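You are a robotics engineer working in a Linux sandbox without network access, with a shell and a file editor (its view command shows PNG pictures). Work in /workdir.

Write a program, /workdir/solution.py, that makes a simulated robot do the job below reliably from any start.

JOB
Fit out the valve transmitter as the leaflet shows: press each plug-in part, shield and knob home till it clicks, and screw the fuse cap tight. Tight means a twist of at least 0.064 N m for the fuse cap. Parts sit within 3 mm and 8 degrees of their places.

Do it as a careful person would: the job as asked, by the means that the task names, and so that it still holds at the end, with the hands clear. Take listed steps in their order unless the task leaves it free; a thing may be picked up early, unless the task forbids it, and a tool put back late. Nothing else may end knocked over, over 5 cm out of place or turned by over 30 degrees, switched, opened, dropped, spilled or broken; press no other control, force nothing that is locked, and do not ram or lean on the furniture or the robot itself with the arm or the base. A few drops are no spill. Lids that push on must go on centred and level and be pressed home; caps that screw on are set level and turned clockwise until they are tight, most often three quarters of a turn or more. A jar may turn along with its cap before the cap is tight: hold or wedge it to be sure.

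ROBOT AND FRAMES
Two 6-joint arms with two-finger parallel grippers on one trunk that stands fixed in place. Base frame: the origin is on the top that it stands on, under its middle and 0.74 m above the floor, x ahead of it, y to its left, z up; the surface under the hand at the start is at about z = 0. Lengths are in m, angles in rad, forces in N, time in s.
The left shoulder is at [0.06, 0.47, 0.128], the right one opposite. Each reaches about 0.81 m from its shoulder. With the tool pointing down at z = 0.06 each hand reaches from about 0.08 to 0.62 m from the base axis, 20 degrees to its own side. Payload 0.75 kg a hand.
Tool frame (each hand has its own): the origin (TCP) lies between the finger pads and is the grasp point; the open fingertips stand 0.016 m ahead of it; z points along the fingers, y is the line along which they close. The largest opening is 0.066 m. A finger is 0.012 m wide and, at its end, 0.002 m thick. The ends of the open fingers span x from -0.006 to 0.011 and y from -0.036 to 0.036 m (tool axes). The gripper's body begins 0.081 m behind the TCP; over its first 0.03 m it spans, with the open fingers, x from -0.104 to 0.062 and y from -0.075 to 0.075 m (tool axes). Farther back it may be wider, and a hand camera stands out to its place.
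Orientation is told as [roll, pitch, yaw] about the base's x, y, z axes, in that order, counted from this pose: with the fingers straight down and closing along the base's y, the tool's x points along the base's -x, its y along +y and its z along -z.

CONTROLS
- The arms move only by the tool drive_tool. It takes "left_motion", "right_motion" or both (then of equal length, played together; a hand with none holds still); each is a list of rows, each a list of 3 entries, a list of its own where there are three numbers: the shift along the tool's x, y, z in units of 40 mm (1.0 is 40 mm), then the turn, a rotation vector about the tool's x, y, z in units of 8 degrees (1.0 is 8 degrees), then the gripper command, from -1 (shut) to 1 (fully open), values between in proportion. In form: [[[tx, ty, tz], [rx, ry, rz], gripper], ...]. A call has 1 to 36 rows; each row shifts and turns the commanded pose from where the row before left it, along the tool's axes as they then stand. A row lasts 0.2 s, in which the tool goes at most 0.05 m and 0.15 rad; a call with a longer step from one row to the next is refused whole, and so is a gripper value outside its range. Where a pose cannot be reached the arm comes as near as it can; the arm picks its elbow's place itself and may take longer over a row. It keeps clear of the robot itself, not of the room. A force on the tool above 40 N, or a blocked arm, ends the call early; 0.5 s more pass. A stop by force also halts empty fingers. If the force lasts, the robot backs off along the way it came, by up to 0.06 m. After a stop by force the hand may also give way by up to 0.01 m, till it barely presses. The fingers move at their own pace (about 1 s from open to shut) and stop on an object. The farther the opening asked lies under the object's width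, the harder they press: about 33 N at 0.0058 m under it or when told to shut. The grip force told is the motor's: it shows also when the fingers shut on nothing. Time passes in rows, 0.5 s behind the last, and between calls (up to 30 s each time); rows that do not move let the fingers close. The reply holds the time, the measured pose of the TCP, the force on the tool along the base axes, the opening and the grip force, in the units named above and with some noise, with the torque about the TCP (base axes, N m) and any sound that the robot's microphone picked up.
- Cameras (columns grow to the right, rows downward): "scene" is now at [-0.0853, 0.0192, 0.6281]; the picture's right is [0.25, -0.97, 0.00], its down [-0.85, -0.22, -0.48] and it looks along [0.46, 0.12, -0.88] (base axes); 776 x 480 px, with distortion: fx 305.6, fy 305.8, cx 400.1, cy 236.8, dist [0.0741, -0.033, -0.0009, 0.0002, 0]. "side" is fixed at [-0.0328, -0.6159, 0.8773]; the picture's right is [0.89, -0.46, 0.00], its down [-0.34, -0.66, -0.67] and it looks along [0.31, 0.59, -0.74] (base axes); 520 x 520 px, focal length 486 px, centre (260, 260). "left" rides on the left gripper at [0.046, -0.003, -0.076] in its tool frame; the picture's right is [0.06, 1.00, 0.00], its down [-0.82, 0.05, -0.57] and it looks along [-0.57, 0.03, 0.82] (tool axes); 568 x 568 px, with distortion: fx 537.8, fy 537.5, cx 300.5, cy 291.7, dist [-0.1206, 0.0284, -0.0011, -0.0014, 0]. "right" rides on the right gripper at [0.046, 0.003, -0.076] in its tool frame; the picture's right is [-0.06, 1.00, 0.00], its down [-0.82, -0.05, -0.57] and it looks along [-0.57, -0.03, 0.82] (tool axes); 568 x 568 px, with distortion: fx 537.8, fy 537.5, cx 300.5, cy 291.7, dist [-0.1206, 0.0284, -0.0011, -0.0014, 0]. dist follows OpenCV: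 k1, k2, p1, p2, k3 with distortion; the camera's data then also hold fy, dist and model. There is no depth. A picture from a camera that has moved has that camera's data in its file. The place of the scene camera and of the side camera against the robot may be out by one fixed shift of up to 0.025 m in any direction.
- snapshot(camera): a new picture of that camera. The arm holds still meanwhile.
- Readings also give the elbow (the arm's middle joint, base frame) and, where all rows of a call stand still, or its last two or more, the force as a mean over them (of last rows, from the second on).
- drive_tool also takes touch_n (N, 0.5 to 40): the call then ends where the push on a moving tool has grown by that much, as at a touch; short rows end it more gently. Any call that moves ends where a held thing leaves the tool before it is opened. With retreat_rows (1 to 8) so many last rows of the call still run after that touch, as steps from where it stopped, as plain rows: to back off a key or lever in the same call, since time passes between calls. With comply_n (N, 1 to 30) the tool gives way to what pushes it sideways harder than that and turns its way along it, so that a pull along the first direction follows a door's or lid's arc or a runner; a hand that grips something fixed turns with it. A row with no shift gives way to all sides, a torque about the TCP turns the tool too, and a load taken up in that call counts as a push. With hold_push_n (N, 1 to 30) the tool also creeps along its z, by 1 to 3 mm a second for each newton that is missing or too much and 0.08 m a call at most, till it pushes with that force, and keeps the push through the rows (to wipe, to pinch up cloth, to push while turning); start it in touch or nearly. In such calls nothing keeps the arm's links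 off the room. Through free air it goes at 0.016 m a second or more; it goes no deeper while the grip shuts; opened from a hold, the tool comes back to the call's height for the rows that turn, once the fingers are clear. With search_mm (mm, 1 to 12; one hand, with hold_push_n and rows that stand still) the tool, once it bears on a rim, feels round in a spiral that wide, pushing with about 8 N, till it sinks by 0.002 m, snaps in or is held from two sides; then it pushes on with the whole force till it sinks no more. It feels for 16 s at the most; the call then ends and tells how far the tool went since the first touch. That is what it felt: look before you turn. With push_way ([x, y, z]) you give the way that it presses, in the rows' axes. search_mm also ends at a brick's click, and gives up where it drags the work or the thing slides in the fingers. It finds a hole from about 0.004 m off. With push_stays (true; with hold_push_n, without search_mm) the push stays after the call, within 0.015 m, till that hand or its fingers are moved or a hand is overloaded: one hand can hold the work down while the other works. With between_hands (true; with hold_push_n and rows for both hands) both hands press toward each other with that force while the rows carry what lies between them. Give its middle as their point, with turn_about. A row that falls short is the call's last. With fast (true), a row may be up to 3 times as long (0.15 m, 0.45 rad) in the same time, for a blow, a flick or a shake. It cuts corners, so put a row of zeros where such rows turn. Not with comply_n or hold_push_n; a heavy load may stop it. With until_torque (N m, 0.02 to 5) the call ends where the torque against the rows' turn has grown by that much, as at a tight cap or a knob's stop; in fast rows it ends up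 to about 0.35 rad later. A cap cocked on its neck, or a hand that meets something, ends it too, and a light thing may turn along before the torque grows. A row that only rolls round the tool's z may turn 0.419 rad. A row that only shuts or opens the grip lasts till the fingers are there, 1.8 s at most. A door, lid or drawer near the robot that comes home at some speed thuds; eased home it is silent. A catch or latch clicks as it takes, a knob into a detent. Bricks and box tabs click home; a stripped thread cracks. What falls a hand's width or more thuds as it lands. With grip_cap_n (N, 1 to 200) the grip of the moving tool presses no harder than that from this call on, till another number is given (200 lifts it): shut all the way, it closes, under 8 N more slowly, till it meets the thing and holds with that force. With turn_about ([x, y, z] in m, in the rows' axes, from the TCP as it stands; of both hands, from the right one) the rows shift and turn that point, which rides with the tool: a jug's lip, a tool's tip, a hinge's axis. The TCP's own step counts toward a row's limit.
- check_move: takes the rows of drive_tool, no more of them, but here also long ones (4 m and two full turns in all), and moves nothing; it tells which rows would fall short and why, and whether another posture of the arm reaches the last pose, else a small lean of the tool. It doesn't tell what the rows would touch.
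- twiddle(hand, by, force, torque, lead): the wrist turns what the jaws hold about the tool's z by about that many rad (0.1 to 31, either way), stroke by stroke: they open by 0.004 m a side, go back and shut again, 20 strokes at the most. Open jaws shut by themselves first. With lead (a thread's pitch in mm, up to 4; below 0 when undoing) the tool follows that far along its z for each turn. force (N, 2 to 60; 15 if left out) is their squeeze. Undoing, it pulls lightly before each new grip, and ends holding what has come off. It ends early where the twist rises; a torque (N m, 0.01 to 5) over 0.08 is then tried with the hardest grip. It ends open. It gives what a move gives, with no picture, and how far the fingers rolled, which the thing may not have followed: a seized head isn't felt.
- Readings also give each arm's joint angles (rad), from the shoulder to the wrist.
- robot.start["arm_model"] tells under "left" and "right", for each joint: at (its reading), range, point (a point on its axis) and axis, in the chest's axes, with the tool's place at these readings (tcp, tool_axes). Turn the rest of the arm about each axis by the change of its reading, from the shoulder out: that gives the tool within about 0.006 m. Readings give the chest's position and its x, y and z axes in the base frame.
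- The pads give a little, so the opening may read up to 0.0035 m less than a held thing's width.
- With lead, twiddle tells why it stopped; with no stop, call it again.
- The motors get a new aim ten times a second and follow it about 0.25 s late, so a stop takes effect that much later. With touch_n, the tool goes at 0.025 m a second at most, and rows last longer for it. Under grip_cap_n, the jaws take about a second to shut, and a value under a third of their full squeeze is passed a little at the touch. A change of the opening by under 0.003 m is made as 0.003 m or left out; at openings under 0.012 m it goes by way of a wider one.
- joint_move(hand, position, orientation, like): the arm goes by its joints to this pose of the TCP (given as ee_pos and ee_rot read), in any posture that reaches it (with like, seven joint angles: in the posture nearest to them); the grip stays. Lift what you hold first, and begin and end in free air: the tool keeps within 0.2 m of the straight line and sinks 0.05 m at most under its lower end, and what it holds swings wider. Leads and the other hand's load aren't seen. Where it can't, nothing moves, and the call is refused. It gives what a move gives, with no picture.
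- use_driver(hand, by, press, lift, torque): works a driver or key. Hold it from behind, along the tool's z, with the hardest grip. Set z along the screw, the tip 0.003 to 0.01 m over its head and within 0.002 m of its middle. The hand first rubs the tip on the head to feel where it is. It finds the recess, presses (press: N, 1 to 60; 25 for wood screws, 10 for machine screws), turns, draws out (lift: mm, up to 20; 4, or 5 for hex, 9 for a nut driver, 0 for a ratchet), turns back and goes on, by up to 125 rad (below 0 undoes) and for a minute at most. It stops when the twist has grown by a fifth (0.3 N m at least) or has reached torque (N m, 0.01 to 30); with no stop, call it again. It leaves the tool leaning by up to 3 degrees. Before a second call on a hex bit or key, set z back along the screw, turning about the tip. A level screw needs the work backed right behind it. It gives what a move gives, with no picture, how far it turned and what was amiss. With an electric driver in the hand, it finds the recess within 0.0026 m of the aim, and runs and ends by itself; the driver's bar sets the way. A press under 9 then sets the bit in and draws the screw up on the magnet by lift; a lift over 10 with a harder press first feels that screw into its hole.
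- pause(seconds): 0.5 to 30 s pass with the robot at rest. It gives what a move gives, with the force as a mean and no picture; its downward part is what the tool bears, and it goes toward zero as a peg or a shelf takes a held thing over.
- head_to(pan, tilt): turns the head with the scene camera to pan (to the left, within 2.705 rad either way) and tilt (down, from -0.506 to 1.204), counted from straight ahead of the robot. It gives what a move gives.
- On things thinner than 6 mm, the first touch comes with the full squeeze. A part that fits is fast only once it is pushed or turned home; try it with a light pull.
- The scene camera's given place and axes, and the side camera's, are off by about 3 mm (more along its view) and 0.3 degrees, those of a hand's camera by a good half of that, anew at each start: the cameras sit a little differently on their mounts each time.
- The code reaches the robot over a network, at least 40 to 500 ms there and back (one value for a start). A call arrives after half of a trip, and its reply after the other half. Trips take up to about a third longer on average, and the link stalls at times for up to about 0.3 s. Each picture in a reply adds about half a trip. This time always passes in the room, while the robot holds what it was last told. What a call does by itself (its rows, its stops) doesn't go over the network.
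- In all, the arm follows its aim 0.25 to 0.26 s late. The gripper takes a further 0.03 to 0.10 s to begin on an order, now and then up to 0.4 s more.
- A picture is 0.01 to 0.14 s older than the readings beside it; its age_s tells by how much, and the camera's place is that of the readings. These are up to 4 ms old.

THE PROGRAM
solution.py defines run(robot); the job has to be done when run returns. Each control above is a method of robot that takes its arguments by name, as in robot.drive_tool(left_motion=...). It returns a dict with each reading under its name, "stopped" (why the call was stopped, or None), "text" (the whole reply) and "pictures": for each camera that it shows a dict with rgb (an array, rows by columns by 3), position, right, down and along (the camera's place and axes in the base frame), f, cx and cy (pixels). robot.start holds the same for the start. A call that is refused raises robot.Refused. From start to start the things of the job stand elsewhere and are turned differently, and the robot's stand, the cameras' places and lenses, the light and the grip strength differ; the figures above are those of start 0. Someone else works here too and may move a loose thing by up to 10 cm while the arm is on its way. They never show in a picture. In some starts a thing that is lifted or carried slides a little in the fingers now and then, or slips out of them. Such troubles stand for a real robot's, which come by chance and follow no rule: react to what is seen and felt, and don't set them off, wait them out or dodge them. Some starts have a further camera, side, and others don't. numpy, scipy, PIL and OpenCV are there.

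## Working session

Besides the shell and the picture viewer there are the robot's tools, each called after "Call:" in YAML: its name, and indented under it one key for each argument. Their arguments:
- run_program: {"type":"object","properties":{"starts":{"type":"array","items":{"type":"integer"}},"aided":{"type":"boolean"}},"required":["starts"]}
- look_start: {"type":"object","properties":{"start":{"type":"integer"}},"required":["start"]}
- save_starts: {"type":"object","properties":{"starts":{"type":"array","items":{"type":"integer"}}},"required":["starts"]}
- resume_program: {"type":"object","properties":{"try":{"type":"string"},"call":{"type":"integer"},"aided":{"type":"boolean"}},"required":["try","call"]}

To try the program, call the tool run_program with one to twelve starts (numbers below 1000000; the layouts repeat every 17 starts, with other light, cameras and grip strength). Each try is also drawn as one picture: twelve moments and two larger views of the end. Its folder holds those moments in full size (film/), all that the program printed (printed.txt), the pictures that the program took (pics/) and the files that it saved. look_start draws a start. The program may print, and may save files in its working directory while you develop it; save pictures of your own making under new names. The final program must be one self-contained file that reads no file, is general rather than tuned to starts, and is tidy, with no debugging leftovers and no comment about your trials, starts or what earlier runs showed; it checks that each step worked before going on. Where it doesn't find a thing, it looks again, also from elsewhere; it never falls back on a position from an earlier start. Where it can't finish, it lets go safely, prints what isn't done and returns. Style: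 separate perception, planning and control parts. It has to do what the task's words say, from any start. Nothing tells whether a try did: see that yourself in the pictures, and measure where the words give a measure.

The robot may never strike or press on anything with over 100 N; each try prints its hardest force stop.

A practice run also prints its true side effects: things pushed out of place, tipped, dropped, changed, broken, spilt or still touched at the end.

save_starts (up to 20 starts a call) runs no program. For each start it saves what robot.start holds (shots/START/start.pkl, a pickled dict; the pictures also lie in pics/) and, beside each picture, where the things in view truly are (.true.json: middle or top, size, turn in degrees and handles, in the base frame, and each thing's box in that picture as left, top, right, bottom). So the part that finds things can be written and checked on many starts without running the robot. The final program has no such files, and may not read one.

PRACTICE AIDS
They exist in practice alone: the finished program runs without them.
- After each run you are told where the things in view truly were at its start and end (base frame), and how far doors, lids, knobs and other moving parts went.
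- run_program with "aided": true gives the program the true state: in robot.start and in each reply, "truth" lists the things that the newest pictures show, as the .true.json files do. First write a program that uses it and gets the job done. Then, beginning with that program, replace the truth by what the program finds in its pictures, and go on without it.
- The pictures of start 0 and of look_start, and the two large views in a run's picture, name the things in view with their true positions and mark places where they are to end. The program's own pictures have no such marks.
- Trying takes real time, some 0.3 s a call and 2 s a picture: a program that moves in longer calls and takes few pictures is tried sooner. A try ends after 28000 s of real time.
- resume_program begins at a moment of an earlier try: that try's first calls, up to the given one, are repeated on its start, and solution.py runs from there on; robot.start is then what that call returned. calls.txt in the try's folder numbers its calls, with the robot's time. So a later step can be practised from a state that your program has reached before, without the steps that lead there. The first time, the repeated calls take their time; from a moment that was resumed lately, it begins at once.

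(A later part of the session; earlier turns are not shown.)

Call:
run_program:
  starts: [21,22,31,27]
  aided: true

```text
start 21: the program ran to its end; ended at 2458 s after 1196 calls; force stops 0; side effects: none; picture: runs/035_start21/film.png
truly, at the start (base frame, m): anode cooler middle [0.388, 0.265, 0.009], turned -55.0 degrees; anode cooler middle [0.123, 0.346, 0.009], turned 68.0 degrees; cartridge fuse middle [0.2, -0.262, 0.019], turned -118.0 degrees; output valve middle [0.454, 0.239, 0.018], turned 2.0 degrees; output valve middle [0.478, 0.356, 0.018], turned -37.0 degrees; tank coil middle [0.443, 0.053, 0.015], turned -178.0 degrees; antenna relay middle [0.138, 0.214, 0.014], turned -97.0 degrees; small valve middle [0.347, -0.143, 0.01], turned 2.0 degrees; valve shield middle [0.453, -0.038, 0.016], turned -93.0 degrees; small valve middle [0.279, -0.334, 0.011], turned 100.0 degrees; valve shield middle [0.366, -0.3, 0.016], turned -140.0 degrees; small valve middle [0.441, -0.199, 0.01], turned 89.0 degrees; valve shield middle [0.475, -0.417, 0.016], turned -76.0 degrees; red crystal middle [0.146, -0.085, 0.005], turned -175.0 degrees; yellow crystal middle [0.417, -0.409, 0.005], turned 6.0 degrees; blue crystal middle [0.455, -0.108, 0.005], turned -54.0 degrees
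truly, at the end (base frame, m): anode cooler middle [0.354, 0.058, 0.153], turned 19.0 degrees; anode cooler middle [0.354, -0.008, 0.153], turned -157.0 degrees; output valve middle [0.354, 0.058, 0.102], turned 27.0 degrees; output valve middle [0.354, -0.008, 0.102], turned 28.0 degrees; tank coil middle [0.354, -0.074, 0.084], turned 82.0 degrees; antenna relay middle [0.286, 0.112, 0.072], turned 180.0 degrees; small valve middle [0.292, 0.0, 0.077], turned -94.0 degrees; valve shield middle [0.292, 0.058, 0.08], turned -129.0 degrees; small valve middle [0.292, -0.058, 0.077], turned -89.0 degrees; valve shield middle [0.292, 0.0, 0.08], turned -120.0 degrees; small valve middle [0.292, 0.058, 0.077], turned -124.0 degrees; valve shield middle [0.292, -0.058, 0.08], turned -135.0 degrees; red crystal middle [0.236, 0.158, 0.064], turned -90.0 degrees; yellow crystal middle [0.236, 0.108, 0.064], turned -90.0 degrees; blue crystal middle [0.236, 0.058, 0.064], turned -90.0 degrees; fuse cap middle [0.286, 0.164, 0.081], turned -146.0 degrees

start 22: the program ran to its end; ended at 2312 s after 1118 calls; force stops 0; side effects: none; picture: runs/035_start22/film.png
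truly, at the start (base frame, m): anode cooler middle [0.131, 0.15, 0.009], turned -34.0 degrees; anode cooler middle [0.02, 0.346, 0.009], turned -140.0 degrees; cartridge fuse middle [0.432, -0.273, 0.019], turned -145.0 degrees; output valve middle [0.14, 0.211, 0.019], turned 82.0 degrees; output valve middle [0.235, 0.477, 0.018], turned -127.0 degrees; tank coil middle [0.564, 0.348, 0.015], turned 7.0 degrees; antenna relay middle [0.435, 0.085, 0.014], turned -169.0 degrees; small valve middle [0.41, -0.321, 0.01], turned 101.0 degrees; valve shield middle [0.381, -0.21, 0.016], turned -71.0 degrees; small valve middle [0.327, -0.353, 0.01], turned -175.0 degrees; valve shield middle [0.27, -0.343, 0.016], turned -101.0 degrees; small valve middle [0.279, -0.442, 0.01], turned -85.0 degrees; valve shield middle [0.392, -0.414, 0.016], turned -6.0 degrees; red crystal middle [0.136, -0.349, 0.005], turned -173.0 degrees; yellow crystal middle [0.151, -0.214, 0.005], turned -137.0 degrees; blue crystal middle [0.343, -0.272, 0.005], turned -104.0 degrees
truly, at the end (base frame, m): anode cooler middle [0.354, -0.008, 0.153], turned 26.0 degrees; anode cooler middle [0.354, 0.058, 0.153], turned -23.0 degrees; cartridge fuse middle [0.286, 0.164, 0.069], turned -161.0 degrees; output valve middle [0.354, -0.008, 0.102], turned 76.0 degrees; output valve middle [0.354, 0.058, 0.102], turned 56.0 degrees; tank coil middle [0.354, -0.074, 0.084], turned 84.0 degrees; antenna relay middle [0.286, 0.112, 0.072], turned 180.0 degrees; small valve middle [0.292, -0.058, 0.077], turned -79.0 degrees; valve shield middle [0.292, 0.058, 0.08], turned -150.0 degrees; small valve middle [0.292, 0.0, 0.077], turned -94.0 degrees; valve shield middle [0.292, 0.0, 0.08],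 turned -90.0 degrees; small valve middle [0.292, 0.058, 0.077], turned -109.0 degrees; valve shield middle [0.292, -0.058, 0.08], turned -136.0 degrees; red crystal middle [0.236, 0.158, 0.064], turned -89.0 degrees; yellow crystal middle [0.236, 0.108, 0.064], turned -90.0 degrees; blue crystal middle [0.236, 0.058, 0.064], turned -90.0 degrees

start 31: the program ran to its end; ended at 916 s after 441 calls; force stops 0; side effects: none; picture: runs/035_start31/film.png
truly, at the start (base frame, m): anode cooler middle [0.431, 0.145, 0.009], turned -90.0 degrees; anode cooler middle [0.177, 0.433, 0.009], turned -83.0 degrees; cartridge fuse middle [0.379, -0.247, 0.019], turned -33.0 degrees; output valve middle [0.438, 0.372, 0.018], turned 3.0 degrees; output valve middle [0.294, 0.496, 0.018], turned -132.0 degrees; tank coil middle [0.509, 0.259, 0.015], turned -136.0 degrees; antenna relay middle [0.127, 0.203, 0.014], turned 170.0 degrees; small valve middle [0.449, 0.001, 0.01], turned -56.0 degrees; valve shield middle [0.391, -0.483, 0.016], turned -152.0 degrees; small valve middle [0.084, -0.07, 0.01], turned 27.0 degrees; valve shield middle [0.445, -0.078, 0.016], turned 85.0 degrees; small valve middle [0.495, -0.366, 0.01], turned -175.0 degrees; valve shield middle [0.411, -0.394, 0.016], turned 124.0 degrees; red crystal middle [0.237, -0.437, 0.005], turned -72.0 degrees; yellow crystal middle [0.309, -0.387, 0.005], turned 127.0 degrees; blue crystal middle [0.247, -0.39, 0.005], turned -106.0 degrees
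truly, at the end (base frame, m): anode cooler middle [0.354, -0.008, 0.153], turned 15.0 degrees; anode cooler middle [0.177, 0.433, 0.009], turned -83.0 degrees; cartridge fuse middle [0.379, -0.247, 0.019], turned -33.0 degrees; output valve middle [0.354, -0.008, 0.102], turned 26.0 degrees; output valve middle [0.354, 0.058, 0.102], turned 12.0 degrees; tank coil middle [0.354, -0.074, 0.084], turned 87.0 degrees; antenna relay middle [0.127, 0.203, 0.014], turned 170.0 degrees; small valve middle [0.449, 0.001, 0.01], turned -56.0 degrees; valve shield middle [0.391, -0.483, 0.016], turned -152.0 degrees; small valve middle [0.084, -0.07, 0.01], turned 27.0 degrees; valve shield middle [0.445, -0.078, 0.016], turned 85.0 degrees; small valve middle [0.495, -0.366, 0.01], turned -175.0 degrees; valve shield middle [0.411, -0.394, 0.016], turned 124.0 degrees; red crystal middle [0.237, -0.437, 0.005], turned -72.0 degrees; yellow crystal middle [0.309, -0.387, 0.005], turned 127.0 degrees; blue crystal middle [0.247, -0.39, 0.005], turned -106.0 degrees
Stopped: the cooler could not be fitted.
Not done: cooler, small valve, small valve, small valve, shield, shield, shield, relay, fuse, fuse cap, red crystal, yellow crystal, blue crystal, knob, knob

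start 27: the program ran to its end; ended at 2548 s after 1243 calls; force stops 0; side effects: none; picture: runs/035_start27/film.png
truly, at the start (base frame, m): anode cooler middle [0.133, -0.024, 0.009], turned 167.0 degrees; anode cooler middle [0.152, 0.366, 0.009], turned -40.0 degrees; cartridge fuse middle [0.215, -0.114, 0.019], turned -46.0 degrees; output valve middle [0.516, 0.473, 0.018], turned 106.0 degrees; output valve middle [0.145, 0.192, 0.018], turned -78.0 degrees; tank coil middle [0.35, 0.496, 0.015], turned 91.0 degrees; antenna relay middle [0.468, 0.289, 0.014], turned -103.0 degrees; small valve middle [0.613, -0.218, 0.01], turned -22.0 degrees; valve shield middle [0.499, -0.195, 0.016], turned -140.0 degrees; small valve middle [0.493, -0.287, 0.01], turned -18.0 degrees; valve shield middle [0.163, -0.347, 0.016], turned -136.0 degrees; small valve middle [0.479, -0.027, 0.01], turned 151.0 degrees; valve shield middle [0.213, -0.429, 0.016], turned -157.0 degrees; red crystal middle [0.212, -0.275, 0.005], turned 41.0 degrees; yellow crystal middle [0.468, -0.415, 0.005], turned -30.0 degrees; blue crystal middle [0.268, -0.488, 0.005], turned 73.0 degrees
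truly, at the end (base frame, m): anode cooler middle [0.404, -0.058, 0.153], turned 76.0 degrees; anode cooler middle [0.404, 0.008, 0.153], turned 96.0 degrees; output valve middle [0.404, -0.058, 0.102], turned 116.0 degrees; output valve middle [0.404, 0.008, 0.102], turned 54.0 degrees; tank coil middle [0.404, -0.124, 0.084], turned 91.0 degrees; antenna relay middle [0.336, 0.062, 0.072], turned 180.0 degrees; small valve middle [0.342, -0.108, 0.077], turned -79.0 degrees; valve shield middle [0.342, 0.008, 0.08], turned -165.0 degrees; small valve middle [0.342, -0.05, 0.077], turned -138.0 degrees; valve shield middle [0.342, -0.05, 0.08], turned -114.0 degrees; small valve middle [0.342, 0.008, 0.077], turned -124.0 degrees; valve shield middle [0.342, -0.108, 0.08], turned -116.0 degrees; red crystal middle [0.286, 0.108, 0.064], turned -90.0 degrees; yellow crystal middle [0.286, 0.058, 0.064], turned -90.0 degrees; blue crystal middle [0.286, 0.008, 0.064], turned -90.0 degrees; fuse cap middle [0.336, 0.114, 0.081], turned -6.0 degrees
```

```bash
cd /workdir && for s in 21 22 27 31; do echo "== $s"; grep -E "STEP|TROUBLE|NO MOVE|DRAG|REFASTEN|ADAPT|^search|OUTCOME (blocked|silent)|examine|pop|thud|END" runs/035_start$s/out.txt | cut -c1-150 | awk '/^STEP/{printf "%s ", $2"@"$4; next}{print}' ; done
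```

```text
== 21
search None 49 {} [('output valve', 'lying', 1.05), ('output valve', 'lying', 1.0), ('coil', 'lying', 0.82), ('shield', 'lying', 1.23), ('shield', 'ly
0@#112 1@valve 2@valve    ADAPT [ 0.2  0.   3.1 -3.5 -1.9 -9.6]
3@#251    examine cooler 0.799 3
   HEARD pop
4@#282 5@valve 6@valve 7@valve DRAG small valve right [ -0. -25.   0.] [[ 98.   18.5  -6.7]
   examine small valve 0.03 2
   examine small valve 0.712 2
search [ 0.3 -0.4  0. ] 5 {} [('shield', 'lying', 1.23), ('shield', 'lying', 1.07), ('shield', 'lying', 0.86), ('relay', 'lying', 1.1), ('fuse cap', '
8@#454    examine shield 1.298 2
   examine shield 1.146 2
   examine shield 0.658 2
   OUTCOME silent [292.5  58.   50. ]
   ADAPT [ 2.5  0.1 -1.7  1.2  1.4 -1.2]
9@#528 10@#562    OUTCOME blocked [292.5  -0.   50. ]
   OUTCOME blocked [292.5  -0.   50. ]
   OUTCOME blocked [292.5  -0.   50. ]
   OUTCOME blocked [292.5  -0.   50. ]
   HEARD pop
   OUTCOME blocked [292.5  -0.   50. ]
   OUTCOME blocked [292.5  -0.   50. ]
TROUBLE the shield does not go in
   examine shield 1.209 2
11@#692    ADAPT [ 1.5 -0.  -6.1 -1.6 -1.9  2.1]
12@#749 13@cap 14@crystal    examine red crystal 0.674 2
   examine red crystal 0.918 3
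15@crystal    examine yellow crystal 0.96 2
16@crystal 17@#1134 18@#1166 END #1196 2457.8 cpu 394
== 22
   examine small valve 0.768 2
search None 48 {} [('output valve', 'lying', 1.13), ('output valve', 'lying', 0.97), ('coil', 'lying', 1.12), ('shield', 'lying', 1.23), ('shield', 'l
0@#115 1@valve 2@valve 3@#228 4@#253 DRAG cooler left [ -0. -25.   0.] [[-19.3  81.4 -54.8]
   examine cooler 0.032 2
search [0.  0.3 0. ] 3 {} [('shield', 'lying', 1.23), ('shield', 'lying', 1.14), ('shield', 'lying', 0.84), ('relay', 'lying', 0.81), ('fuse cap', 'st
   examine cooler 0.803 2
   examine cooler 0.034 3
search [0.  0.3 0. ] 3 {} [('shield', 'lying', 1.23), ('shield', 'lying', 1.14), ('shield', 'lying', 0.84), ('relay', 'lying', 0.81), ('fuse cap', 'st
   examine cooler 0.759 3
   examine cooler 0.808 3
   examine cooler 0.795 3
   examine cooler 0.761 3
   examine cooler 0.788 3
   HEARD pop
5@valve 6@valve 7@valve 8@#439    examine shield 1.299 2
   examine shield 1.311 2
   examine shield 0.715 2
   OUTCOME silent [290.1  57.2  50. ]
9@#507 10@#542 11@#579    examine relay 0.741 2
   OUTCOME blocked [284.1 111.2  57. ]
12@#651 13@cap 14@crystal 15@crystal    examine yellow crystal 0.938 2
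16@crystal    OUTCOME blocked [234.1  57.2  54. ]
17@#1060 18@#1089 END #1118 2311.7 cpu 395
== 27
   examine relay 0.952 2
search None 51 {} [('output valve', 'lying', 1.05), ('output valve', 'lying', 1.04), ('coil', 'lying', 0.98), ('shield', 'lying', 1.18), ('shield', 'l
0@#119    examine coil 1.153 2
1@valve 2@valve    ADAPT [ -0.8   0.    3.5  -1.3 -89.3  -1.2]
3@#265 4@#295 5@valve 6@valve    ADAPT [-3.4  0.1 -2.9 -0.3 25.5 -2.4]
   OUTCOME silent [339.6 -47.2  56.5]
7@valve 8@#455    examine shield 1.166 2
   examine shield 1.17 2
   examine shield 1.16 2
9@#502 10@#562 11@#618 12@#650 13@cap 14@crystal    ADAPT [ 2.9 -0.1  1.1  1.1  6.2 -0.8]
   ADAPT [-3.4 -0.1 -2.3 -0.5 -9.7 -0.7]
15@crystal    examine yellow crystal 0.02 3
search [ 0.5 -0.4  0. ] 4 {} [('knob', 'standing', 1.25), ('knob', 'standing', 1.23), ('blue crystal', 'lying', 0.99), ('yellow crystal', 'lying', 1.0
16@crystal 17@#993    ADAPT [-1.3 -0.1  2.7  0.1 10.7 -3.8]
   examine knob 0.08 3
search [ 0.4 -0.5  0. ] 4 {'knob': 1} [('knob', 'standing', 1.23)]
TROUBLE the fingers do not get down to the knob
TROUBLE the fingers do not get down to the knob
TROUBLE the fingers do not get down to the knob
   OUTCOME silent [281.7 -57.9  55.6]
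   ADAPT [-3.4  0.  10.1 -0.  26.2 -0. ]
18@#1135 search None 34 {} [('knob', 'standing', 1.24)]
END #1243 2548.3 cpu 390
== 31
search None 47 {} [('output valve', 'lying', 1.02), ('output valve', 'lying', 0.89), ('coil', 'lying', 1.08), ('shield', 'lying', 1.24), ('shield', 'l
0@#108 1@valve 2@valve 3@#201    ADAPT [-0.6 -0.  -3.4  3.1  7.4  4.2]
4@#226 TROUBLE the fingers do not get down to the cooler
TROUBLE the fingers do not get down to the cooler
TROUBLE the left arm does not get through
TROUBLE the left arm does not get through
TROUBLE the left arm does not get through
TROUBLE the left arm does not get through
TROUBLE the left arm does not get through
TROUBLE the left arm does not get through
TROUBLE the left arm does not get through
TROUBLE the left arm does not get through
TROUBLE the left arm does not get through
TROUBLE the left arm does not get through
TROUBLE the left arm does not get through
TROUBLE the left arm does not get through
TROUBLE the left arm does not get through
TROUBLE the left arm does not get through
END #441 915.5 cpu 141
```

View /workdir/runs/035_start21/film.png

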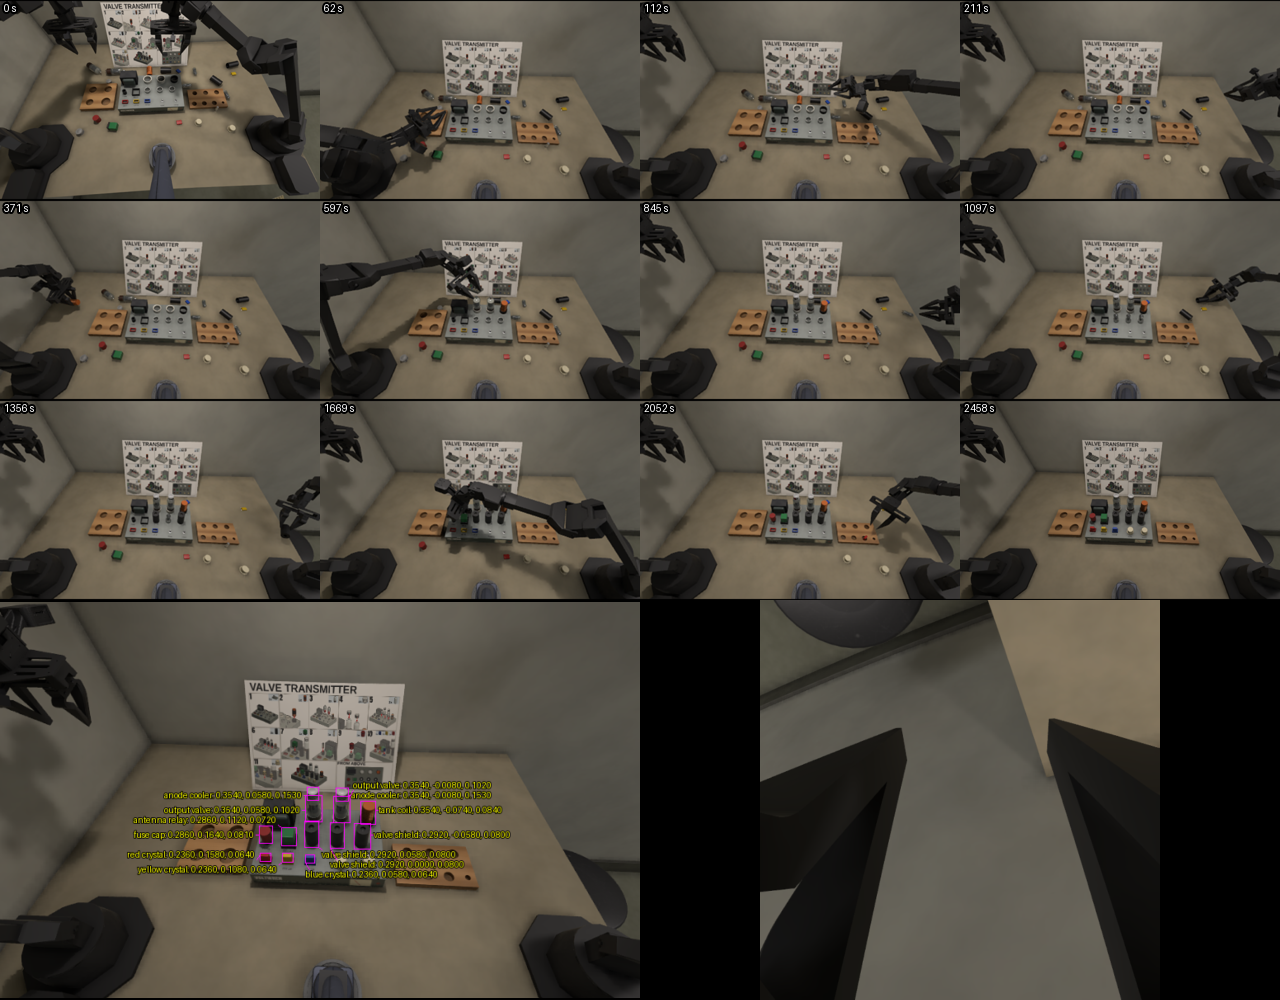

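```bash
cd /workdir && cat src/u_handle.py
```

```text
# ======================================================================
# Control: taking a part up and putting it down
# ======================================================================

ON_TABLE = (0.003, 0.003, 0.0008, 0.008, 0.008, 0.04)
IN_RACK = (0.002, 0.002, 0.0008, 0.1, 0.1, 0.06)
FULL_GRIP = 200
FORCE_STEP, RIM_FORCE, HOME_FORCE, PRESS_FORCE = 3, 15, 24, 36
GIVE = 0.4      # the share of a sideways miss that is left to the socket's guidance at each step
# Where to aim, try by try, while a part lands on its rim: along the way that it can slide in the fingers.
AIMS = np.array([0, 0, 2, -2, 4, -4]) * MM


def press_home(crew, planner, part):
    """Presses on top of a part that stands in its seat; says whether it clicked."""
    side, tool = planner.pressing(part) or (None, None)
    if side is None:
        return False
    arm, above = crew.arms[side], shift(z=0.025) @ tool
    crew.park(OTHER_SIDE[side])
    crew.travel(side, arm.kinematics.joints(above))
    arm.open_to(PRESSES[part.kind.name][1] * MM)
    arm.relax()
    arm.go_straight(shift(z=0.007) @ tool, 0.15, True)
    arm.settle(shift(z=0.007) @ tool, np.array([0, 0, FINGER[0, 0]]))
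    arm.go_straight(shift(z=0.001) @ tool, 0.11)
    trace("   press", side, tool[:3, :3] * 100)
    clicks, force, height = arm.clicks, 0, arm.miss(tool, np.zeros(3))[Z]
    while arm.clicks <= clicks and force <= PRESS_FORCE and height > -0.008:
        if arm.push(shift(z=height - 0.0015) @ tool, part.pose[:3, 3], force):
            break
        before, height = height, arm.miss(tool, np.zeros(3))[Z]
        trace("   press", force, arm.miss(tool, np.zeros(3)) * 1e3, np.array(arm.reply[side + "_force"]))
        force += 2 * FORCE_STEP * (before - height < 0.001)
    arm.ease_off()
    arm.go_straight(above, 0.25)
    return arm.clicks > clicks


def drag_part(crew, drag):
    """Bears lightly on a part, draws it along the table and looks where it has got to."""
    arm, dip = crew.arms[drag.side], -0.0025 * UP
    crew.park(OTHER_SIDE[drag.side])
    arm.open_to(drag.opening)
    crew.travel(drag.side, arm.kinematics.joints(shift(z=0.03) @ drag.tool))
    arm.relax()
    arm.go_straight(shift(z=0.008) @ drag.tool, 0.2, True)
    arm.settle(shift(z=0.008) @ drag.tool, tries=3)
    for step in (dip, dip + drag.run):
        if arm.go_straight(shift(*step) @ drag.tool, 0.11):
            break
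        trace("   drag", arm.miss(drag.tool, np.zeros(3)) * 1e3, np.array(arm.reply[drag.side + "_force"]))
    arm.go_straight(shift(z=0.03) @ arm.tool, 0.2)
    drag.part.pose = shift(*drag.run) @ drag.part.pose
    crew.examine(drag.part)


class Handling:
    """Carries out one move."""

    def __init__(self, crew, planner, move):
        self.crew, self.bench, self.planner, self.move = crew, crew.bench, planner, move
        self.side, self.arm, self.part, self.kind = move.side, crew.arms[move.side], move.part, move.part.kind
        self.hold, self.earlier_clicks = None, crew.unexplained_clicks()

    def carry_out(self):
        try:
            tool = self.find_grasp()
            if tool is not None:
                self.take(tool)
                self.deliver()
        except Trouble:
            self.back_out()
            raise

    def fail(self, tool, reason):
        self.planner.setbacks.append((self.side, tool))
        raise Trouble(reason % self.kind.name)

    def go(self, tool, load=NO_LOAD, without=()):
        goal = self.arm.kinematics.joints(tool)
        if np.isnan(goal).any():
            raise Trouble("the %s arm does not reach" % self.side)
        self.crew.travel(self.side, goal, load, without)

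    def rise(self, height, pace=0.3):
        self.arm.go_straight(shift(z=height) @ self.arm.tool, pace)

    # ---- taking up

    def last_look(self, screens):
        """A picture of the part from just before the grasp, or else from elsewhere; in a list."""
        move, expected = self.move, self.move.start.pose
        view = view_before_grasp(self.crew.space(self.side, (), 0.0), self.bench.calibration.mounts[self.side],
                                 expected @ move.grasp, move.start.rise, self.part.middle, move.start.opening)
        if view:
            posture, opening = view
            self.crew.park(OTHER_SIDE[self.side])
            self.arm.open_to(min(self.arm.opening, opening))
            try:
                self.crew.travel(self.side, posture)
            except Trouble:
                self.fail(expected @ move.grasp, "there is no way to the %s")
            self.arm.open_to(opening)
            picture = self.crew.snap(self.side)
            if len(edge_samples(picture, self.kind.outline, expected, screens)[0]) >= 25:
                return [picture]
        return self.crew.look_closely(self.part.middle, UP, screens)

    def find_grasp(self):
        """Gives the tool pose for the grasp, or None if the part is not as the plan took it to be."""
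        move, part, expected = self.move, self.part, self.move.start.pose
        screens = self.bench.screens_round(part)
        pictures = self.last_look(screens)
        if not pictures:
            self.fail(expected @ move.grasp, "there is no view of the %s")
        spread = IN_RACK if part.posture == "racked" else ON_TABLE
        pose, evidence = track(pictures[0], self.kind, expected, shift(*part.middle), screens, spread)
        score = likeness(self.kind, pictures, [pose], screens)
        trace("   before grasp", evidence, score, to_vector(inverse(expected) @ pose) * 1e3)
        trace("PIC", "pre", pictures, [(self.kind.outline, pose)])
        if evidence < LEAST_EVIDENCE or score < LEAST_SCORE / 2:
            self.crew.examine(part, pictures)
            return None
        part.pose = pose
        if part.posture == "lying" and part.certainty < 1 and right_way_round(part, pictures, screens)[1] < -0.08:
            self.crew.examine(part, pictures)
            return None
        return pose @ move.grasp if is_near(expected @ move.grasp, pose @ move.grasp, 0.004, 0.09) else None

    def take(self, tool):
        arm, start = self.arm, self.move.start
        self.crew.park(OTHER_SIDE[self.side])
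        above = shift(z=start.rise) @ tool
        arm.open_to(min(arm.opening, start.opening))
        if not is_near(arm.tool, above, 0.008, 0.15):
            self.go(above)
        arm.open_to(start.opening)
        arm.relax()
        for height, pace in ((max(start.rise - 0.009, 0.014), 0.3), (0.014, 0.2), (0.005, 0.15), (0.0, 0.1)):
            stopped = arm.go_straight(shift(z=height) @ tool, pace, height > 0.02)
            if height > 0.02:
                arm.settle(shift(z=height) @ tool, tolerance=0.0012, tries=3)
            if stopped or arm.miss(shift(z=height) @ tool, np.zeros(3))[Z] > 0.0035:
                self.rise(start.rise - height)
                self.fail(tool, "the fingers do not get down to the %s")
        arm.settle(tool, tolerance=0.0013, tries=2)
        before = arm.tool
        arm.set_grip(0, grip_cap_n=FULL_GRIP)
        trace("   shut", arm.opening * 1e3, self.move.width * 1e3, (before - tool)[:3, 3] * 1e3, (arm.tool - tool)[:3, 3] * 1e3)
        if not self.move.width - 0.0045 < arm.opening < self.move.width + 0.002:
            arm.set_grip(start.opening)
            self.rise(start.rise)
            self.fail(tool, "the fingers have missed the %s")
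        guesses = [inverse(moment) @ self.part.pose for moment in (before, arm.tool)]
        picture = self.crew.snap(self.side)
        self.hold, self.part.seat = Hold(self.kind, picture, arm.tool, guesses), None
        trace("PIC", "ref", [picture], [(self.kind.outline, self.held_pose)])
        arm.go_straight(above, 0.25)
        self.check_hold()

    @property
    def held_pose(self):
        return self.arm.tool @ self.hold.pose

    def is_holding(self):
        return self.hold is not None and self.arm.opening > self.move.width - 0.0055

    def has_clicked(self):
        return self.crew.unexplained_clicks() > self.earlier_clicks

    def check_hold(self, was_pushed=False):
        """Sees how the part sits in the fingers now; gives the picture."""
        if not self.is_holding():
            raise Trouble("the %s has slipped out of the fingers" % self.kind.name)
        picture = self.crew.snap(self.side)
        self.hold.follow(picture, self.arm.tool, was_pushed)
        trace("PIC", "held", [picture], [(self.kind.outline, self.held_pose)])
        return picture

    # ---- putting down

    def tool_over(self, pose, height):
        return shift(z=height) @ pose @ inverse(self.hold.pose)

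    def height_over(self, pose):
        return self.held_pose[Z, 3] - pose[Z, 3]

    def head_for(self, places):
        """Plans anew, for the best of the places that the present hold suits, or else for the table."""
        grasp = inverse(self.hold.pose)
        move = self.planner.redirect(self.move, grasp, places) or self.planner.way_to_table(self.move, grasp)
        if move is None:
            raise Trouble("there is nowhere to put the %s" % self.kind.name)
        self.move = move

    def bring_over(self, was_pushed=False):
        """Carries the part to above its place; gives the picture taken there."""
        picture = None
        for _ in range(5):
            if not is_near(self.move.grasp, inverse(self.hold.pose), 0.003, 0.07):
                trace("   ADAPT", to_vector(inverse(self.move.grasp) @ inverse(self.hold.pose)) * 1e3)
                self.head_for([self.move.place])
            elif picture:
                return picture
            end, lift = self.move.end.pose, self.move.place.lift
            try:
                self.go(self.tool_over(end, lift + 0.016 if lift else LEAST_RISE),
                        part_balls(self.kind, self.hold.pose), [self.part])
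            except Trouble:
                if self.is_holding():
                    self.fail(self.tool_over(end, 0), "the %s does not get to its place")
            picture = self.check_hold(was_pushed and picture is None)
        raise Trouble("the %s keeps sliding in the fingers" % self.kind.name)

    def deliver(self):
        misses, outcome = 0, None
        while misses < len(AIMS):
            picture = self.bring_over(outcome is not None)
            place, target = self.move.place, self.move.end.pose
            self.arm.relax()
            if not place.lift:
                return self.set_down(target)
            aside = AIMS[misses] * unit(np.cross(self.arm.tool[:3, Y], UP))
            aim = shift(*aside) @ self.chassis_error(picture) @ target
            outcome = self.lower_in(aim, place, RIM_FORCE + FORCE_STEP * (misses > 0))
            trace("   OUTCOME", outcome, target[:3, 3] * 1e3)
            if outcome == "home":
                return self.let_go(target, place.posture, place.seat)
            if outcome == "silent":
                self.part.misfits[place.seat] += 1
                others = self.planner.seats_for(self.part)
                if place.seat in others:
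                    return self.press_in(target, place.seat)
                self.hold.pose = inverse(self.arm.tool) @ shift(z=-min(self.height_over(target), 0)) @ self.held_pose
                self.head_for([self.planner.seat_place(seat) for seat in others])
            misses = misses + 1 if outcome == "blocked" else 0
            self.rise(place.lift + 0.016 - self.height_over(target), 0.2)
        self.part.certainty = 0
        self.fail(self.tool_over(self.move.end.pose, 0), "the %s does not go in")

    def chassis_error(self, picture):
        """By how much the chassis shows away from where it is thought to be, round the place."""
        screens = [(part.kind.outline, part.pose) for part in self.bench.parts if part.seat]
        screens.append((self.kind.outline, self.held_pose))
        chassis, target = self.bench.chassis, self.move.end.pose
        fit = fit_outline(picture, CHASSIS_OUTLINE, chassis, [0.0007] * 3 + [0.002] * 3, (3, 2, 1.5, 1), screens)
        error = (fit.pose @ inverse(chassis) @ target - target)[:2, 3]
        trace("   chassis", error * 1e3, fit.agreement, fit.count)
        sound = self.move.place.seat and fit.count > 100 and fit.agreement > 0.6 and np.linalg.norm(error) < 0.002
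        return shift(*error) if sound else np.eye(4)

    def set_down(self, target):
        for height, pace in ((0.02, 0.3), (0.008, 0.2), (0.0, 0.1)):
            stopped = self.arm.go_straight(self.tool_over(target, height), pace, height > 0.01)
            if stopped or self.height_over(target) > max(height + 0.004, 0.007):
                self.rise(LEAST_RISE - height)
                self.fail(self.tool_over(target, 0), "something is under the %s")
        miss = (self.held_pose - target)[:2, 3]
        resting = shift(*miss, -target[Z, 3] + resting_pose(self.kind, self.move.place.posture)[Z, 3]) @ target
        self.arm.ease_off()
        self.let_go(resting, self.move.place.posture)

    def lower_to_rim(self, target, rim, lift):
        """Brings the part down to just over the rim that it has to pass; says whether it got there."""
        for height in np.linspace(rim, lift, int((lift - rim) / 0.011) + 1)[::-1] + 0.003:
            tool = self.tool_over(target, height)
            if self.arm.go_straight(tool, 0.15, True) or self.height_over(target) > height + 0.007:
                return False
            self.arm.settle(tool, self.hold.pose[:3, 3], tries=5 if height < rim + 0.004 else 1)
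            if self.height_over(target) > height + 0.004:
                return False
        trace("   hover", to_vector(inverse(target) @ self.held_pose) * 1e3)
        return True

    def lower_in(self, target, place, rim_force):
        """Lowers the part into its socket or hole, and pushes if it is to click.

        The outcome is "home", "blocked", or "silent" for a part that has gone down without its click.
        """
        arm, seat = self.arm, place.seat
        rim = seat.depth if seat else place.lift - self.kind.pins * MM
        if not self.lower_to_rim(target, rim, place.lift):
            return "blocked"
        clicks = bool(seat and seat.clicks)
        enough, home_force = 0.0015, HOME_FORCE + FORCE_STEP * self.part.misfits[seat]
        if self.kind.name.endswith("crystal"):
            rim_force -= 2 * FORCE_STEP     # more would twist it in the fingers
        if self.kind.name == "cooler":
            # It is let go as soon as it is on its valve, which a hand leaning on it would lever out of its socket.
            enough, rim_force = rim - 0.0035, 0
        force, height, is_down, aim = 0, self.height_over(target), False, target
        while force <= (home_force if is_down else rim_force) and height > (-0.012 if clicks else enough):
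            if force == 0 and height > enough + 0.001 * clicks + 0.0005:
                step = 0.006 if height > rim else 0.009
                arm.go_straight(self.tool_over(aim, max(height - step, enough - 0.0015 * (not clicks))), 0.11)
            else:
                arm.push(self.tool_over(aim, height - 0.0015), aim[:3, 3], force)
            before, height = height, self.height_over(target)
            trace("   sink", force, to_vector(inverse(target) @ self.held_pose) * 1e3, np.array(arm.reply[self.side + "_force"]))
            slides = is_down and force > RIM_FORCE and before - height > 0.0015
            is_down = clicks and height < rim - 0.003
            if slides or not self.is_holding() or is_down and self.has_clicked():
                break
            force += FORCE_STEP * (before - height < 0.001)
            if height < rim:
                aim = shift(*GIVE * (self.held_pose - aim)[:2, 3]) @ aim
        arm.ease_off()
        if self.has_clicked() if clicks else height < enough + 0.001:
            return "home"
        return "silent" if is_down else "blocked"

    def press_in(self, pose, seat):
        """Leaves the part in its seat and presses on its top, which takes more force than a grip can pass on."""
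        self.let_go(pose, "racked", seat)
        if self.has_clicked() or press_home(self.crew, self.planner, self.part):
            self.part.posture = "fitted"
        else:
            self.part.certainty = 0

    def let_go(self, pose, posture, seat=None):
        self.arm.set_grip(self.move.end.opening)
        self.hold = None
        self.part.pose, self.part.posture, self.part.seat = pose, posture, seat
        self.rise(self.move.end.rise)
        trace("   let go")

    def back_out(self):
        """After trouble: puts down what the hand still holds, or notes where it was lost."""
        if self.hold is None:
            return
        for _ in range(3):
            if not self.is_holding():
                break
            try:
                self.head_for([])
                self.bring_over()
                return self.set_down(self.move.end.pose)
            except Trouble:
                continue
        self.bench.lose(self.part, self.arm.tool[:3, 3])
        self.arm.set_grip(self.move.width + 0.008)
        self.rise(0.02)
```

```bash
cd /workdir && cat src/r_arm.py src/t_crew.py
```

```text
# ======================================================================
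# Control: one arm
# ======================================================================

ROW_SHIFT, ROW_TURN = 0.04, 8 * DEG
MAX_ROWS = 36
LEAST_SHIFT = 0.00013       # a row that shifts by less is not carried out
# For each joint: torque to the radian, its lag at rest and through friction, and how far these vary between arms.
STIFFNESS = np.array([170.0, 265.0, 250.0, 68.0, 120.0, 18.0])
LAGS = np.array([(0, -3.1, 4.9, 0, 0, 0), (2.6, 8.4, 6.2, 1.8, 3.0, 3.2)]) * 1e-3
LAG_SPREAD = np.array([(1, 1.3, 2.2, 1.5, 1.5, 0.7), (0.6, 1.3, 1.2, 0.9, 0.8, 0.5)]) * 1e-3
STICKING_PER_NM = np.array([0, 1.58, 0.36, 2.0, 0, 0]) * 1e-3
SAG_SHARE = 0.73


class Arm:
    """Moves one arm by its joints, making up for their sag and friction."""

    def __init__(self, robot, side):
        self.robot, self.side = robot, side
        self.nominal = self.kinematics = NOMINAL[side]
        self.offsets = np.zeros(6)
        self.lags, self.lag_doubt = LAGS.copy(), np.diag(LAG_SPREAD.ravel() ** 2)
        self.clicks = 0         # latches heard to take, less those heard to let go
        self.note(robot.start)
        self.aim = self.read_pose
        self.grip = 1.0

    def note(self, reply):
        """Takes in the readings of a reply."""
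        self.reply = reply
        turn = Rotation.from_euler("xyz", reply[self.side + "_ee_rot"]).as_matrix()
        self.read_pose = make_pose(turn, reply[self.side + "_ee_pos"]) @ FINGERS_DOWN
        self.read_q = self.nominal.joints(self.read_pose)
        self.opening = reply[self.side + "_opening"]
        sounds = re.findall(r"\w+", str(reply.get("heard") or ""))
        self.clicks += sounds.count("snap") - sounds.count("pop")
        trace("HEARD", sounds)

    @property
    def q(self):
        return self.read_q + self.offsets

    @property
    def tool(self):
        return self.kinematics.tool(self.q)

    def joint_aim(self, q, heading=0.0, exerted=0.0):
        """The aims under which the arm is at q, with the joints going the ways of heading and exerting torques."""
        weight = self.nominal.gravity_torque(q)
        sticking = self.lags[1] + STICKING_PER_NM * np.abs(weight - exerted)
        return q - self.offsets + self.lags[0] + (exerted - SAG_SHARE * weight) / STIFFNESS + heading * sticking

    def learn_lags(self, aim, heading):
        """Refines the lags from where a slow, free move has left the joints."""
        effect = np.c_[np.eye(6), np.diag(heading)]
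        wobble = 0.004 * np.linalg.inv(self.kinematics.jacobian(self.q, self.tool[:3, 3]))[:, 3:]
        noise = wobble @ wobble.T + np.diag(0.0018 ** 2 + (2 * LAGS[1] * (heading == 0)) ** 2)
        surprise = aim - self.joint_aim(self.q, heading)
        weight = np.linalg.inv(effect @ self.lag_doubt @ effect.T + noise)
        if surprise @ weight @ surprise < 60:
            gain = self.lag_doubt @ effect.T @ weight
            self.lags += (gain @ surprise).reshape(2, 6)
            self.lag_doubt += 0.02 * np.diag(LAG_SPREAD.ravel() ** 2) - gain @ effect @ self.lag_doubt

    def relax(self):
        """Makes the present posture the commanded one, which also clears what error the rows have summed up."""
        q = self.joint_aim(self.q)
        aim = self.nominal.tool(q)
        angles = Rotation.from_matrix((aim @ FINGERS_DOWN)[:3, :3]).as_euler("xyz")
        try:
            self.note(self.robot.joint_move(hand=self.side, position=aim[:3, 3].tolist(), orientation=angles.tolist(),
                                            like=np.insert(q * JOINT_SIGN[self.side], 2, 0).tolist()))
            self.aim = aim
        except self.robot.Refused as refusal:
            trace("   relax refused", refusal)
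            self.aim = self.read_pose

    def send(self, aims):
        """Plays joint aims, a row each unless the step is too long. Returns why the robot stopped early, or None."""
        poses, rows = [self.aim], []
        for pose in self.nominal.tool(np.array(aims)):
            start, whole = poses[-1], to_vector(inverse(poses[-1]) @ pose)
            count = int(max(np.linalg.norm(whole[:3]) / 0.048, np.linalg.norm(whole[3:]) / 0.146)) + 1
            if np.linalg.norm(whole[:3]) < LEAST_SHIFT:
                pose[:3, 3] = start[:3, 3]
            poses += [blend(start, pose, (k + 1) / count) for k in range(count)]
        for before, after in zip(poses, poses[1:]):
            step = to_vector(inverse(before) @ after)
            rows.append([(step[:3] / ROW_SHIFT).tolist(), (step[3:] / ROW_TURN).tolist(), self.grip])
        for first in range(0, len(rows), MAX_ROWS):
            try:
                self.note(self.robot.drive_tool(**{self.side + "_motion": rows[first:first + MAX_ROWS]}))
                reason = self.reply["stopped"] or ("out of reach" if "out of reach" in self.reply["text"] else None)
            except self.robot.Refused as refusal:
                reason = str(refusal)
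            if reason:
                trace("   STOPPED", reason)
                self.relax()
                return reason
            self.aim = poses[min(first + MAX_ROWS, len(rows))]
        return None

    def paced(self, path, pace):
        """The postures of a path at which the rows end, easing in and out."""
        poses = self.nominal.tool(path)
        steps = inverse(poses[:-1]) @ poses[1:]
        turns = Rotation.from_matrix(steps[:, :3, :3]).magnitude()
        effort = np.max([np.linalg.norm(steps[:, :3, 3], axis=1) / ROW_SHIFT, turns / ROW_TURN * 1.1,
                         np.abs(np.diff(path, axis=0)).max(1) / 0.17], axis=0)
        done = np.r_[0, np.cumsum(effort + 1e-9)] / pace
        rows = int(np.ceil(done[-1])) + 2
        ease = np.minimum(np.minimum(np.arange(rows) + 1, rows - np.arange(rows)) / 2, 1)
        marks = np.cumsum(ease) / ease.sum() * done[-1]
        return np.array([np.interp(marks, done, column) for column in path.T]).T

    def follow(self, path, pace=0.85, learn=False):
        """Goes along closely spaced postures and comes to rest at the last."""
        postures = self.paced(np.array(path), pace)
        moves = np.diff(np.r_[[self.q], postures], axis=0)
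        heading, aims = np.zeros(6), []
        for q, move in zip(postures, moves):
            heading = np.where(np.abs(move) > 1e-4, np.sign(move), heading)
            aims.append(self.joint_aim(q, heading))
        stopped = self.send(aims + [aims[-1], self.joint_aim(postures[-1])])
        if learn and not stopped:
            self.learn_lags(aims[-1], heading)
        return stopped

    def go_straight(self, tool, pace=0.4, learn=False):
        path = straight_line(self.kinematics, self.tool, tool)
        if np.isnan(path).any():
            return "out of reach"
        return self.follow(path, pace, learn)

    def miss(self, tool, point):
        """How far a point on the tool, given in its frame, is from where it would be at that tool pose; and the turn."""
        error = to_vector(shift(*-point) @ inverse(tool) @ self.tool @ shift(*point))
        return np.r_[tool[:3, :3] @ error[:3], tool[:3, :3] @ error[3:]]

    def settle(self, tool, point=np.zeros(3), tolerance=0.001, tries=5):
        """Nudges the joints until a point on the tool is in place; says whether it got there."""
        goal = self.kinematics.joints(tool)
        for attempt in range(tries + 1):
            miss = self.miss(tool, point)
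            trace("   settle", miss * 1e3, (self.q - goal) * 1e3)
            if np.linalg.norm(miss * (1, 1, 0.3, 0.03, 0.03, 0.015)) < tolerance * (1 + 0.1 * attempt):
                return True
            if attempt == tries or np.isnan(goal).any():
                return False
            error = goal - self.q
            heading = np.where(np.abs(error) > np.maximum(0.0011, 0.25 * LAGS[1]), np.sign(error), 0)
            rest, aim = self.joint_aim(goal), self.joint_aim(goal, heading)
            if not self.send([aim, aim, aim, rest]):
                self.learn_lags(aim, heading)
        return False

    def set_grip(self, opening, **options):
        """Opens or closes the fingers; an opening of 0 grips."""
        self.grip = float(np.clip(2 * opening / FULL_OPENING - 1, -1, 1))
        self.note(self.robot.drive_tool(**{self.side + "_motion": [[[0.0] * 3, [0.0] * 3, self.grip]]}, **options))

    def open_to(self, opening):
        if abs(self.opening - opening) > 0.0015 or self.grip == -1:
            self.set_grip(opening)

    def blend_to(self, aim, rows):
        start = self.nominal.joints(self.aim)
        rows = max(rows, int(np.abs(aim - start).sum() / 0.12) + 1)
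        return self.send(list(np.linspace(start, aim, rows + 1)[1:]) + [aim])

    def push(self, tool, point, force, rolling=False):
        """Bears down with a force at a point of the base frame, going towards a tool pose."""
        q = self.kinematics.joints(tool)
        if np.isnan(q).any():
            return "out of reach"
        jacobian = self.kinematics.jacobian(q, point)
        heading = np.clip(np.linalg.solve(jacobian, np.r_[-UP, 0, 0, -rolling]) / 0.3, -1, 1)
        return self.blend_to(self.joint_aim(q, heading, -force * jacobian[Z]), 2)

    def ease_off(self):
        self.blend_to(self.joint_aim(self.q), 3)


# ======================================================================
# Control: moving about and looking
# ======================================================================

TRAVEL_HEIGHT = 0.026


class Trouble(Exception):
    """A step did not work out."""


class Crew:
    """Both arms, with their cameras, at the bench."""

    def __init__(self, robot):
        self.robot = robot
        self.bench = Bench()
        self.arms = {side: Arm(robot, side) for side in SIDES}
        self.last_pictures = {}

    def space(self, side, without=(), height=None, other_q=None):
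        """An arm's free space; unless told otherwise it keeps above whatever may lie on the table unseen."""
        arm, other = self.arms[side], self.arms[OTHER_SIDE[side]]
        if height is None:
            height = TRAVEL_HEIGHT if self.bench.surveyed else UNKNOWN_HEIGHT
        return FreeSpace(arm.kinematics, arm.offsets, height, self.bench.solids(without), other.q if other_q is None else other_q)

    def travel(self, side, goal, load=NO_LOAD, without=()):
        arm = self.arms[side]
        opening = arm.opening
        for _ in range(3):
            space = self.space(side, without)
            start = np.clip(arm.q, space.low + 0.002, space.high - 0.002)
            corners = PathFinder(space, start, goal, arm.opening, load).find()
            if corners is None:
                raise Trouble("no free way for the %s arm" % side)
            stopped = arm.follow(np.concatenate([joint_line(a, b) for a, b in zip(corners, corners[1:])]))
            trace("travel", side, len(corners), stopped, (arm.q - goal) * 1e3)
            if len(load) and arm.opening < opening - 0.004:
                raise Trouble("the %s hand has lost its load" % side)
            if not stopped and np.abs(arm.q - goal).max() < 0.04:
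                return
            arm.relax()
        raise Trouble("the %s arm does not get through" % side)

    def park(self, side):
        if joint_distance(self.arms[side].q, PARKED[side]) > 0.15:
            self.travel(side, PARKED[side])

    def snap(self, side):
        arm = self.arms[side]
        picture = Picture(self.robot.snapshot(camera=side)["pictures"][side], side, arm.read_q, arm.opening)
        self.bench.calibration.place(picture)
        self.bench.note_table_colour(picture)
        self.last_pictures[side] = picture
        return picture

    def tour(self, side, postures):
        """Takes a picture in each of the postures that the arm gets to."""
        pictures = []
        for q in nearest_first(self.arms[side].q, postures):
            try:
                self.park(OTHER_SIDE[side])
                self.travel(side, q)
                self.arms[side].open_to(FULL_OPENING)
                pictures.append(self.snap(side))
            except Trouble:
                continue
        return pictures

    def head_picture(self, pan, tilt):
        self.robot.head_to(pan=pan, tilt=tilt)
        return Picture(self.robot.snapshot(camera="scene")["pictures"]["scene"])

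    def find_fixtures(self):
        """Finds the chassis and the leaflet with the head's camera."""
        mounts = {side: inverse(arm.read_pose) @ camera_pose(self.robot.start["pictures"][side])
                  for side, arm in self.arms.items()}
        for side, arm in self.arms.items():
            arm.relax()
            self.park(side)
        for pan, tilt in ((0.04, 0.85), (0.25, 0.95), (-0.2, 0.75), (0.0, 1.05)):
            picture = self.head_picture(pan, tilt)
            chassis = find_chassis(picture)
            if chassis is None:
                continue
            anchor_head_picture(picture, chassis)
            leaflet = find_leaflet(picture, chassis)
            if leaflet is not None:
                self.bench.calibration, self.bench.leaflet = Calibration(mounts, chassis), leaflet
                return
        raise Trouble("the transmitter and its leaflet are not to be seen")

    def calibrate(self):
        """Looks at the chassis from many sides to learn where the hands really are; gives the pictures."""
        bench, pictures, lacking = self.bench, [], SIDES
        leaflet_from_chassis = inverse(bench.chassis) @ bench.leaflet
        for _ in range(3):
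            for side in lacking:
                taken = [PARKED[side]] + [picture.read_q for picture in pictures if picture.side == side]
                self.park(OTHER_SIDE[side])
                views = calibration_views(self.space(side), bench.calibration.mounts[side], bench.chassis, 9, taken)
                pictures += self.tour(side, views)
            agreeing = bench.calibration.learn(pictures)
            trace("calibration", agreeing, to_vector(bench.chassis) * 1e3, bench.calibration.numbers[3:] * 1e3)
            lacking = [side for side in SIDES if agreeing[side] < 7]
            if not lacking:
                bench.leaflet = bench.chassis @ leaflet_from_chassis
                for side, arm in self.arms.items():
                    arm.offsets, arm.kinematics = bench.calibration.offsets[side], bench.calibration.kinematics[side]
                return pictures
        raise Trouble("the hand cameras do not agree on where the transmitter is")

    def scan(self, points, times, earlier=()):
        """Takes pictures from above until each of the points has been seen so many times."""
        bench, views, sights = self.bench, [], []
        wanted = np.full(len(points), times)
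        for picture in earlier:
            wanted -= in_sight(picture, picture.pose[None], points, bench.screens())[0]
        targets = np.unique(np.round(points[:, :2] / 0.08), axis=0) * 0.08
        cameras = np.concatenate([camera_ring((x, y, 0), (0.33,), (0, 20), 4, 6) for x, y in targets])
        for side in SIDES:
            space = self.space(side, (), UNKNOWN_HEIGHT, PARKED[OTHER_SIDE[side]])
            own = cameras[cameras[:, Y, 3] * np.sign(SHOULDER[side][Y]) > -0.05]
            poses, postures = reachable_views(space, bench.calibration.mounts[side], own)
            views += [(pose, (side, q)) for pose, q in zip(poses, postures)]
            lens = self.last_pictures[side]
            lens.opening = FULL_OPENING
            lens.block_fingers(bench.calibration.mounts[side])
            sights.append(in_sight(lens, poses, points, bench.screens()))
        chosen = covering_views(views, np.concatenate(sights), wanted, 8)
        order = sorted(SIDES, key=lambda side: -joint_distance(self.arms[side].q, PARKED[side]))
        return [picture for side in order for picture in self.tour(side, [q for s, q in chosen if s == side])]

    def look_closely(self, point, direction, screens):
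        """A close picture of a point from about a direction, in a list; empty if none can be had."""
        spaces = [self.space(side, (), UNKNOWN_HEIGHT, PARKED[OTHER_SIDE[side]]) for side in SIDES]
        postures = {side: arm.q for side, arm in self.arms.items()}
        view = close_view(spaces, self.bench.calibration.mounts, point, direction, screens, postures)
        return self.tour(view[0], [view[1]]) if view else []

    def examine(self, part, earlier=()):
        """Looks closely at a part from two sides, to see whether it is there and which end is its foot."""
        screens, pictures = self.bench.screens_round(part), list(earlier)
        ways = part.pose[:3, Z] if abs(part.pose[Z, Z]) < 0.7 else unit((part.middle - self.bench.chassis[:3, 3]) * (1, 1, 0))
        for height, way in ((-0.002, -1), ((part.kind.height + 2) * MM, 1)):
            end = (part.pose @ (0, 0, height, 1))[:3] if abs(part.pose[Z, Z]) < 0.7 else part.middle
            direction = unit(way * ways + (0.8 if part.kind.name == "shield" else 2) * UP)
            pictures += self.look_closely(end, direction, screens)
        if part.posture == "racked" or part.posture == "standing" and not part.kind.lies:
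            seen = appraise(replace(part), pictures, screens)
        else:
            seen = right_way_round(part, pictures, screens)[0]
        trace("PIC", "examine", pictures, [(part.kind.outline, seen.pose), (part.kind.marks, seen.pose)])
        trace("   examine", part.kind.name, seen.score, len(pictures))
        if seen.score < LEAST_SCORE:
            self.bench.lose(part, part.middle)
            self.bench.phantoms.append(part)
        else:
            part.pose, part.posture, part.score, part.certainty = seen.pose, seen.posture, 1.0, 1.0

    def is_seated(self, part):
        """Looks whether a part stands where it should on the chassis."""
        screens, top = self.bench.screens_round(part), (part.pose @ (0, 0, part.kind.height * MM, 1))[:3]
        for bearing in (np.pi, 2.0, -2.0):
            pictures = self.look_closely(top, unit(spin(Z, bearing)[:3, X] + UP), screens)
            prior = pose_prior(part.kind, part.pose, part.pose, (0.001, 0.001, 0.002, 0.03, 0.03, 0.03))
            pose, seen = fit_views(pictures, part.kind.outline, part.pose, prior, (3, 2, 1.4, 1), screens)
            score = likeness(part.kind, pictures, seen, screens)
            trace("PIC", "seated", pictures, [(part.kind.outline, pose)])
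            trace("   seated", part.kind.name, score, to_vector(inverse(part.pose) @ pose) * 1e3)
            if score > LEAST_SCORE and is_near(part.pose, pose, 0.0028, 0.12):
                return True
        return False

    def unexplained_clicks(self):
        """How many more latches have been heard to take than there are parts known to be latched."""
        latched = sum(part.posture == "fitted" and part.seat.clicks for part in self.bench.parts)
        return sum(arm.clicks for arm in self.arms.values()) - latched

    def search(self, around=None, earlier=()):
        """Looks for the parts that are lacking near a point; without one, takes stock of the whole table afresh."""
        bench = self.bench
        points = bench.open_table(0.02)
        if around is None:
            bench.parts = [part for part in bench.parts if part.posture in ("fitted", "racked")]
            bench.surveyed = False
        else:
            points = points[np.linalg.norm((points - around)[:, :2], axis=1) < 0.17]
        pictures = list(earlier) + self.scan(points, 2, earlier)
        view = TopView(pictures, points.min(0)[:2] - 0.02, points.max(0)[:2] + 0.02, bench.screens(), bench.is_open)
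        for any_posture in (False, True) if earlier else (True,):
            bench.parts += find_parts(view, pictures, bench, any_posture)
        bench.surveyed = True
        for part in bench.loose_parts():
            if part.score < SURE_SCORE:
                self.examine(part)
        trace("search", around, len(pictures), dict(bench.lacking()), [(p.kind.name, p.posture, round(p.score, 2)) for p in bench.loose_parts()])
```

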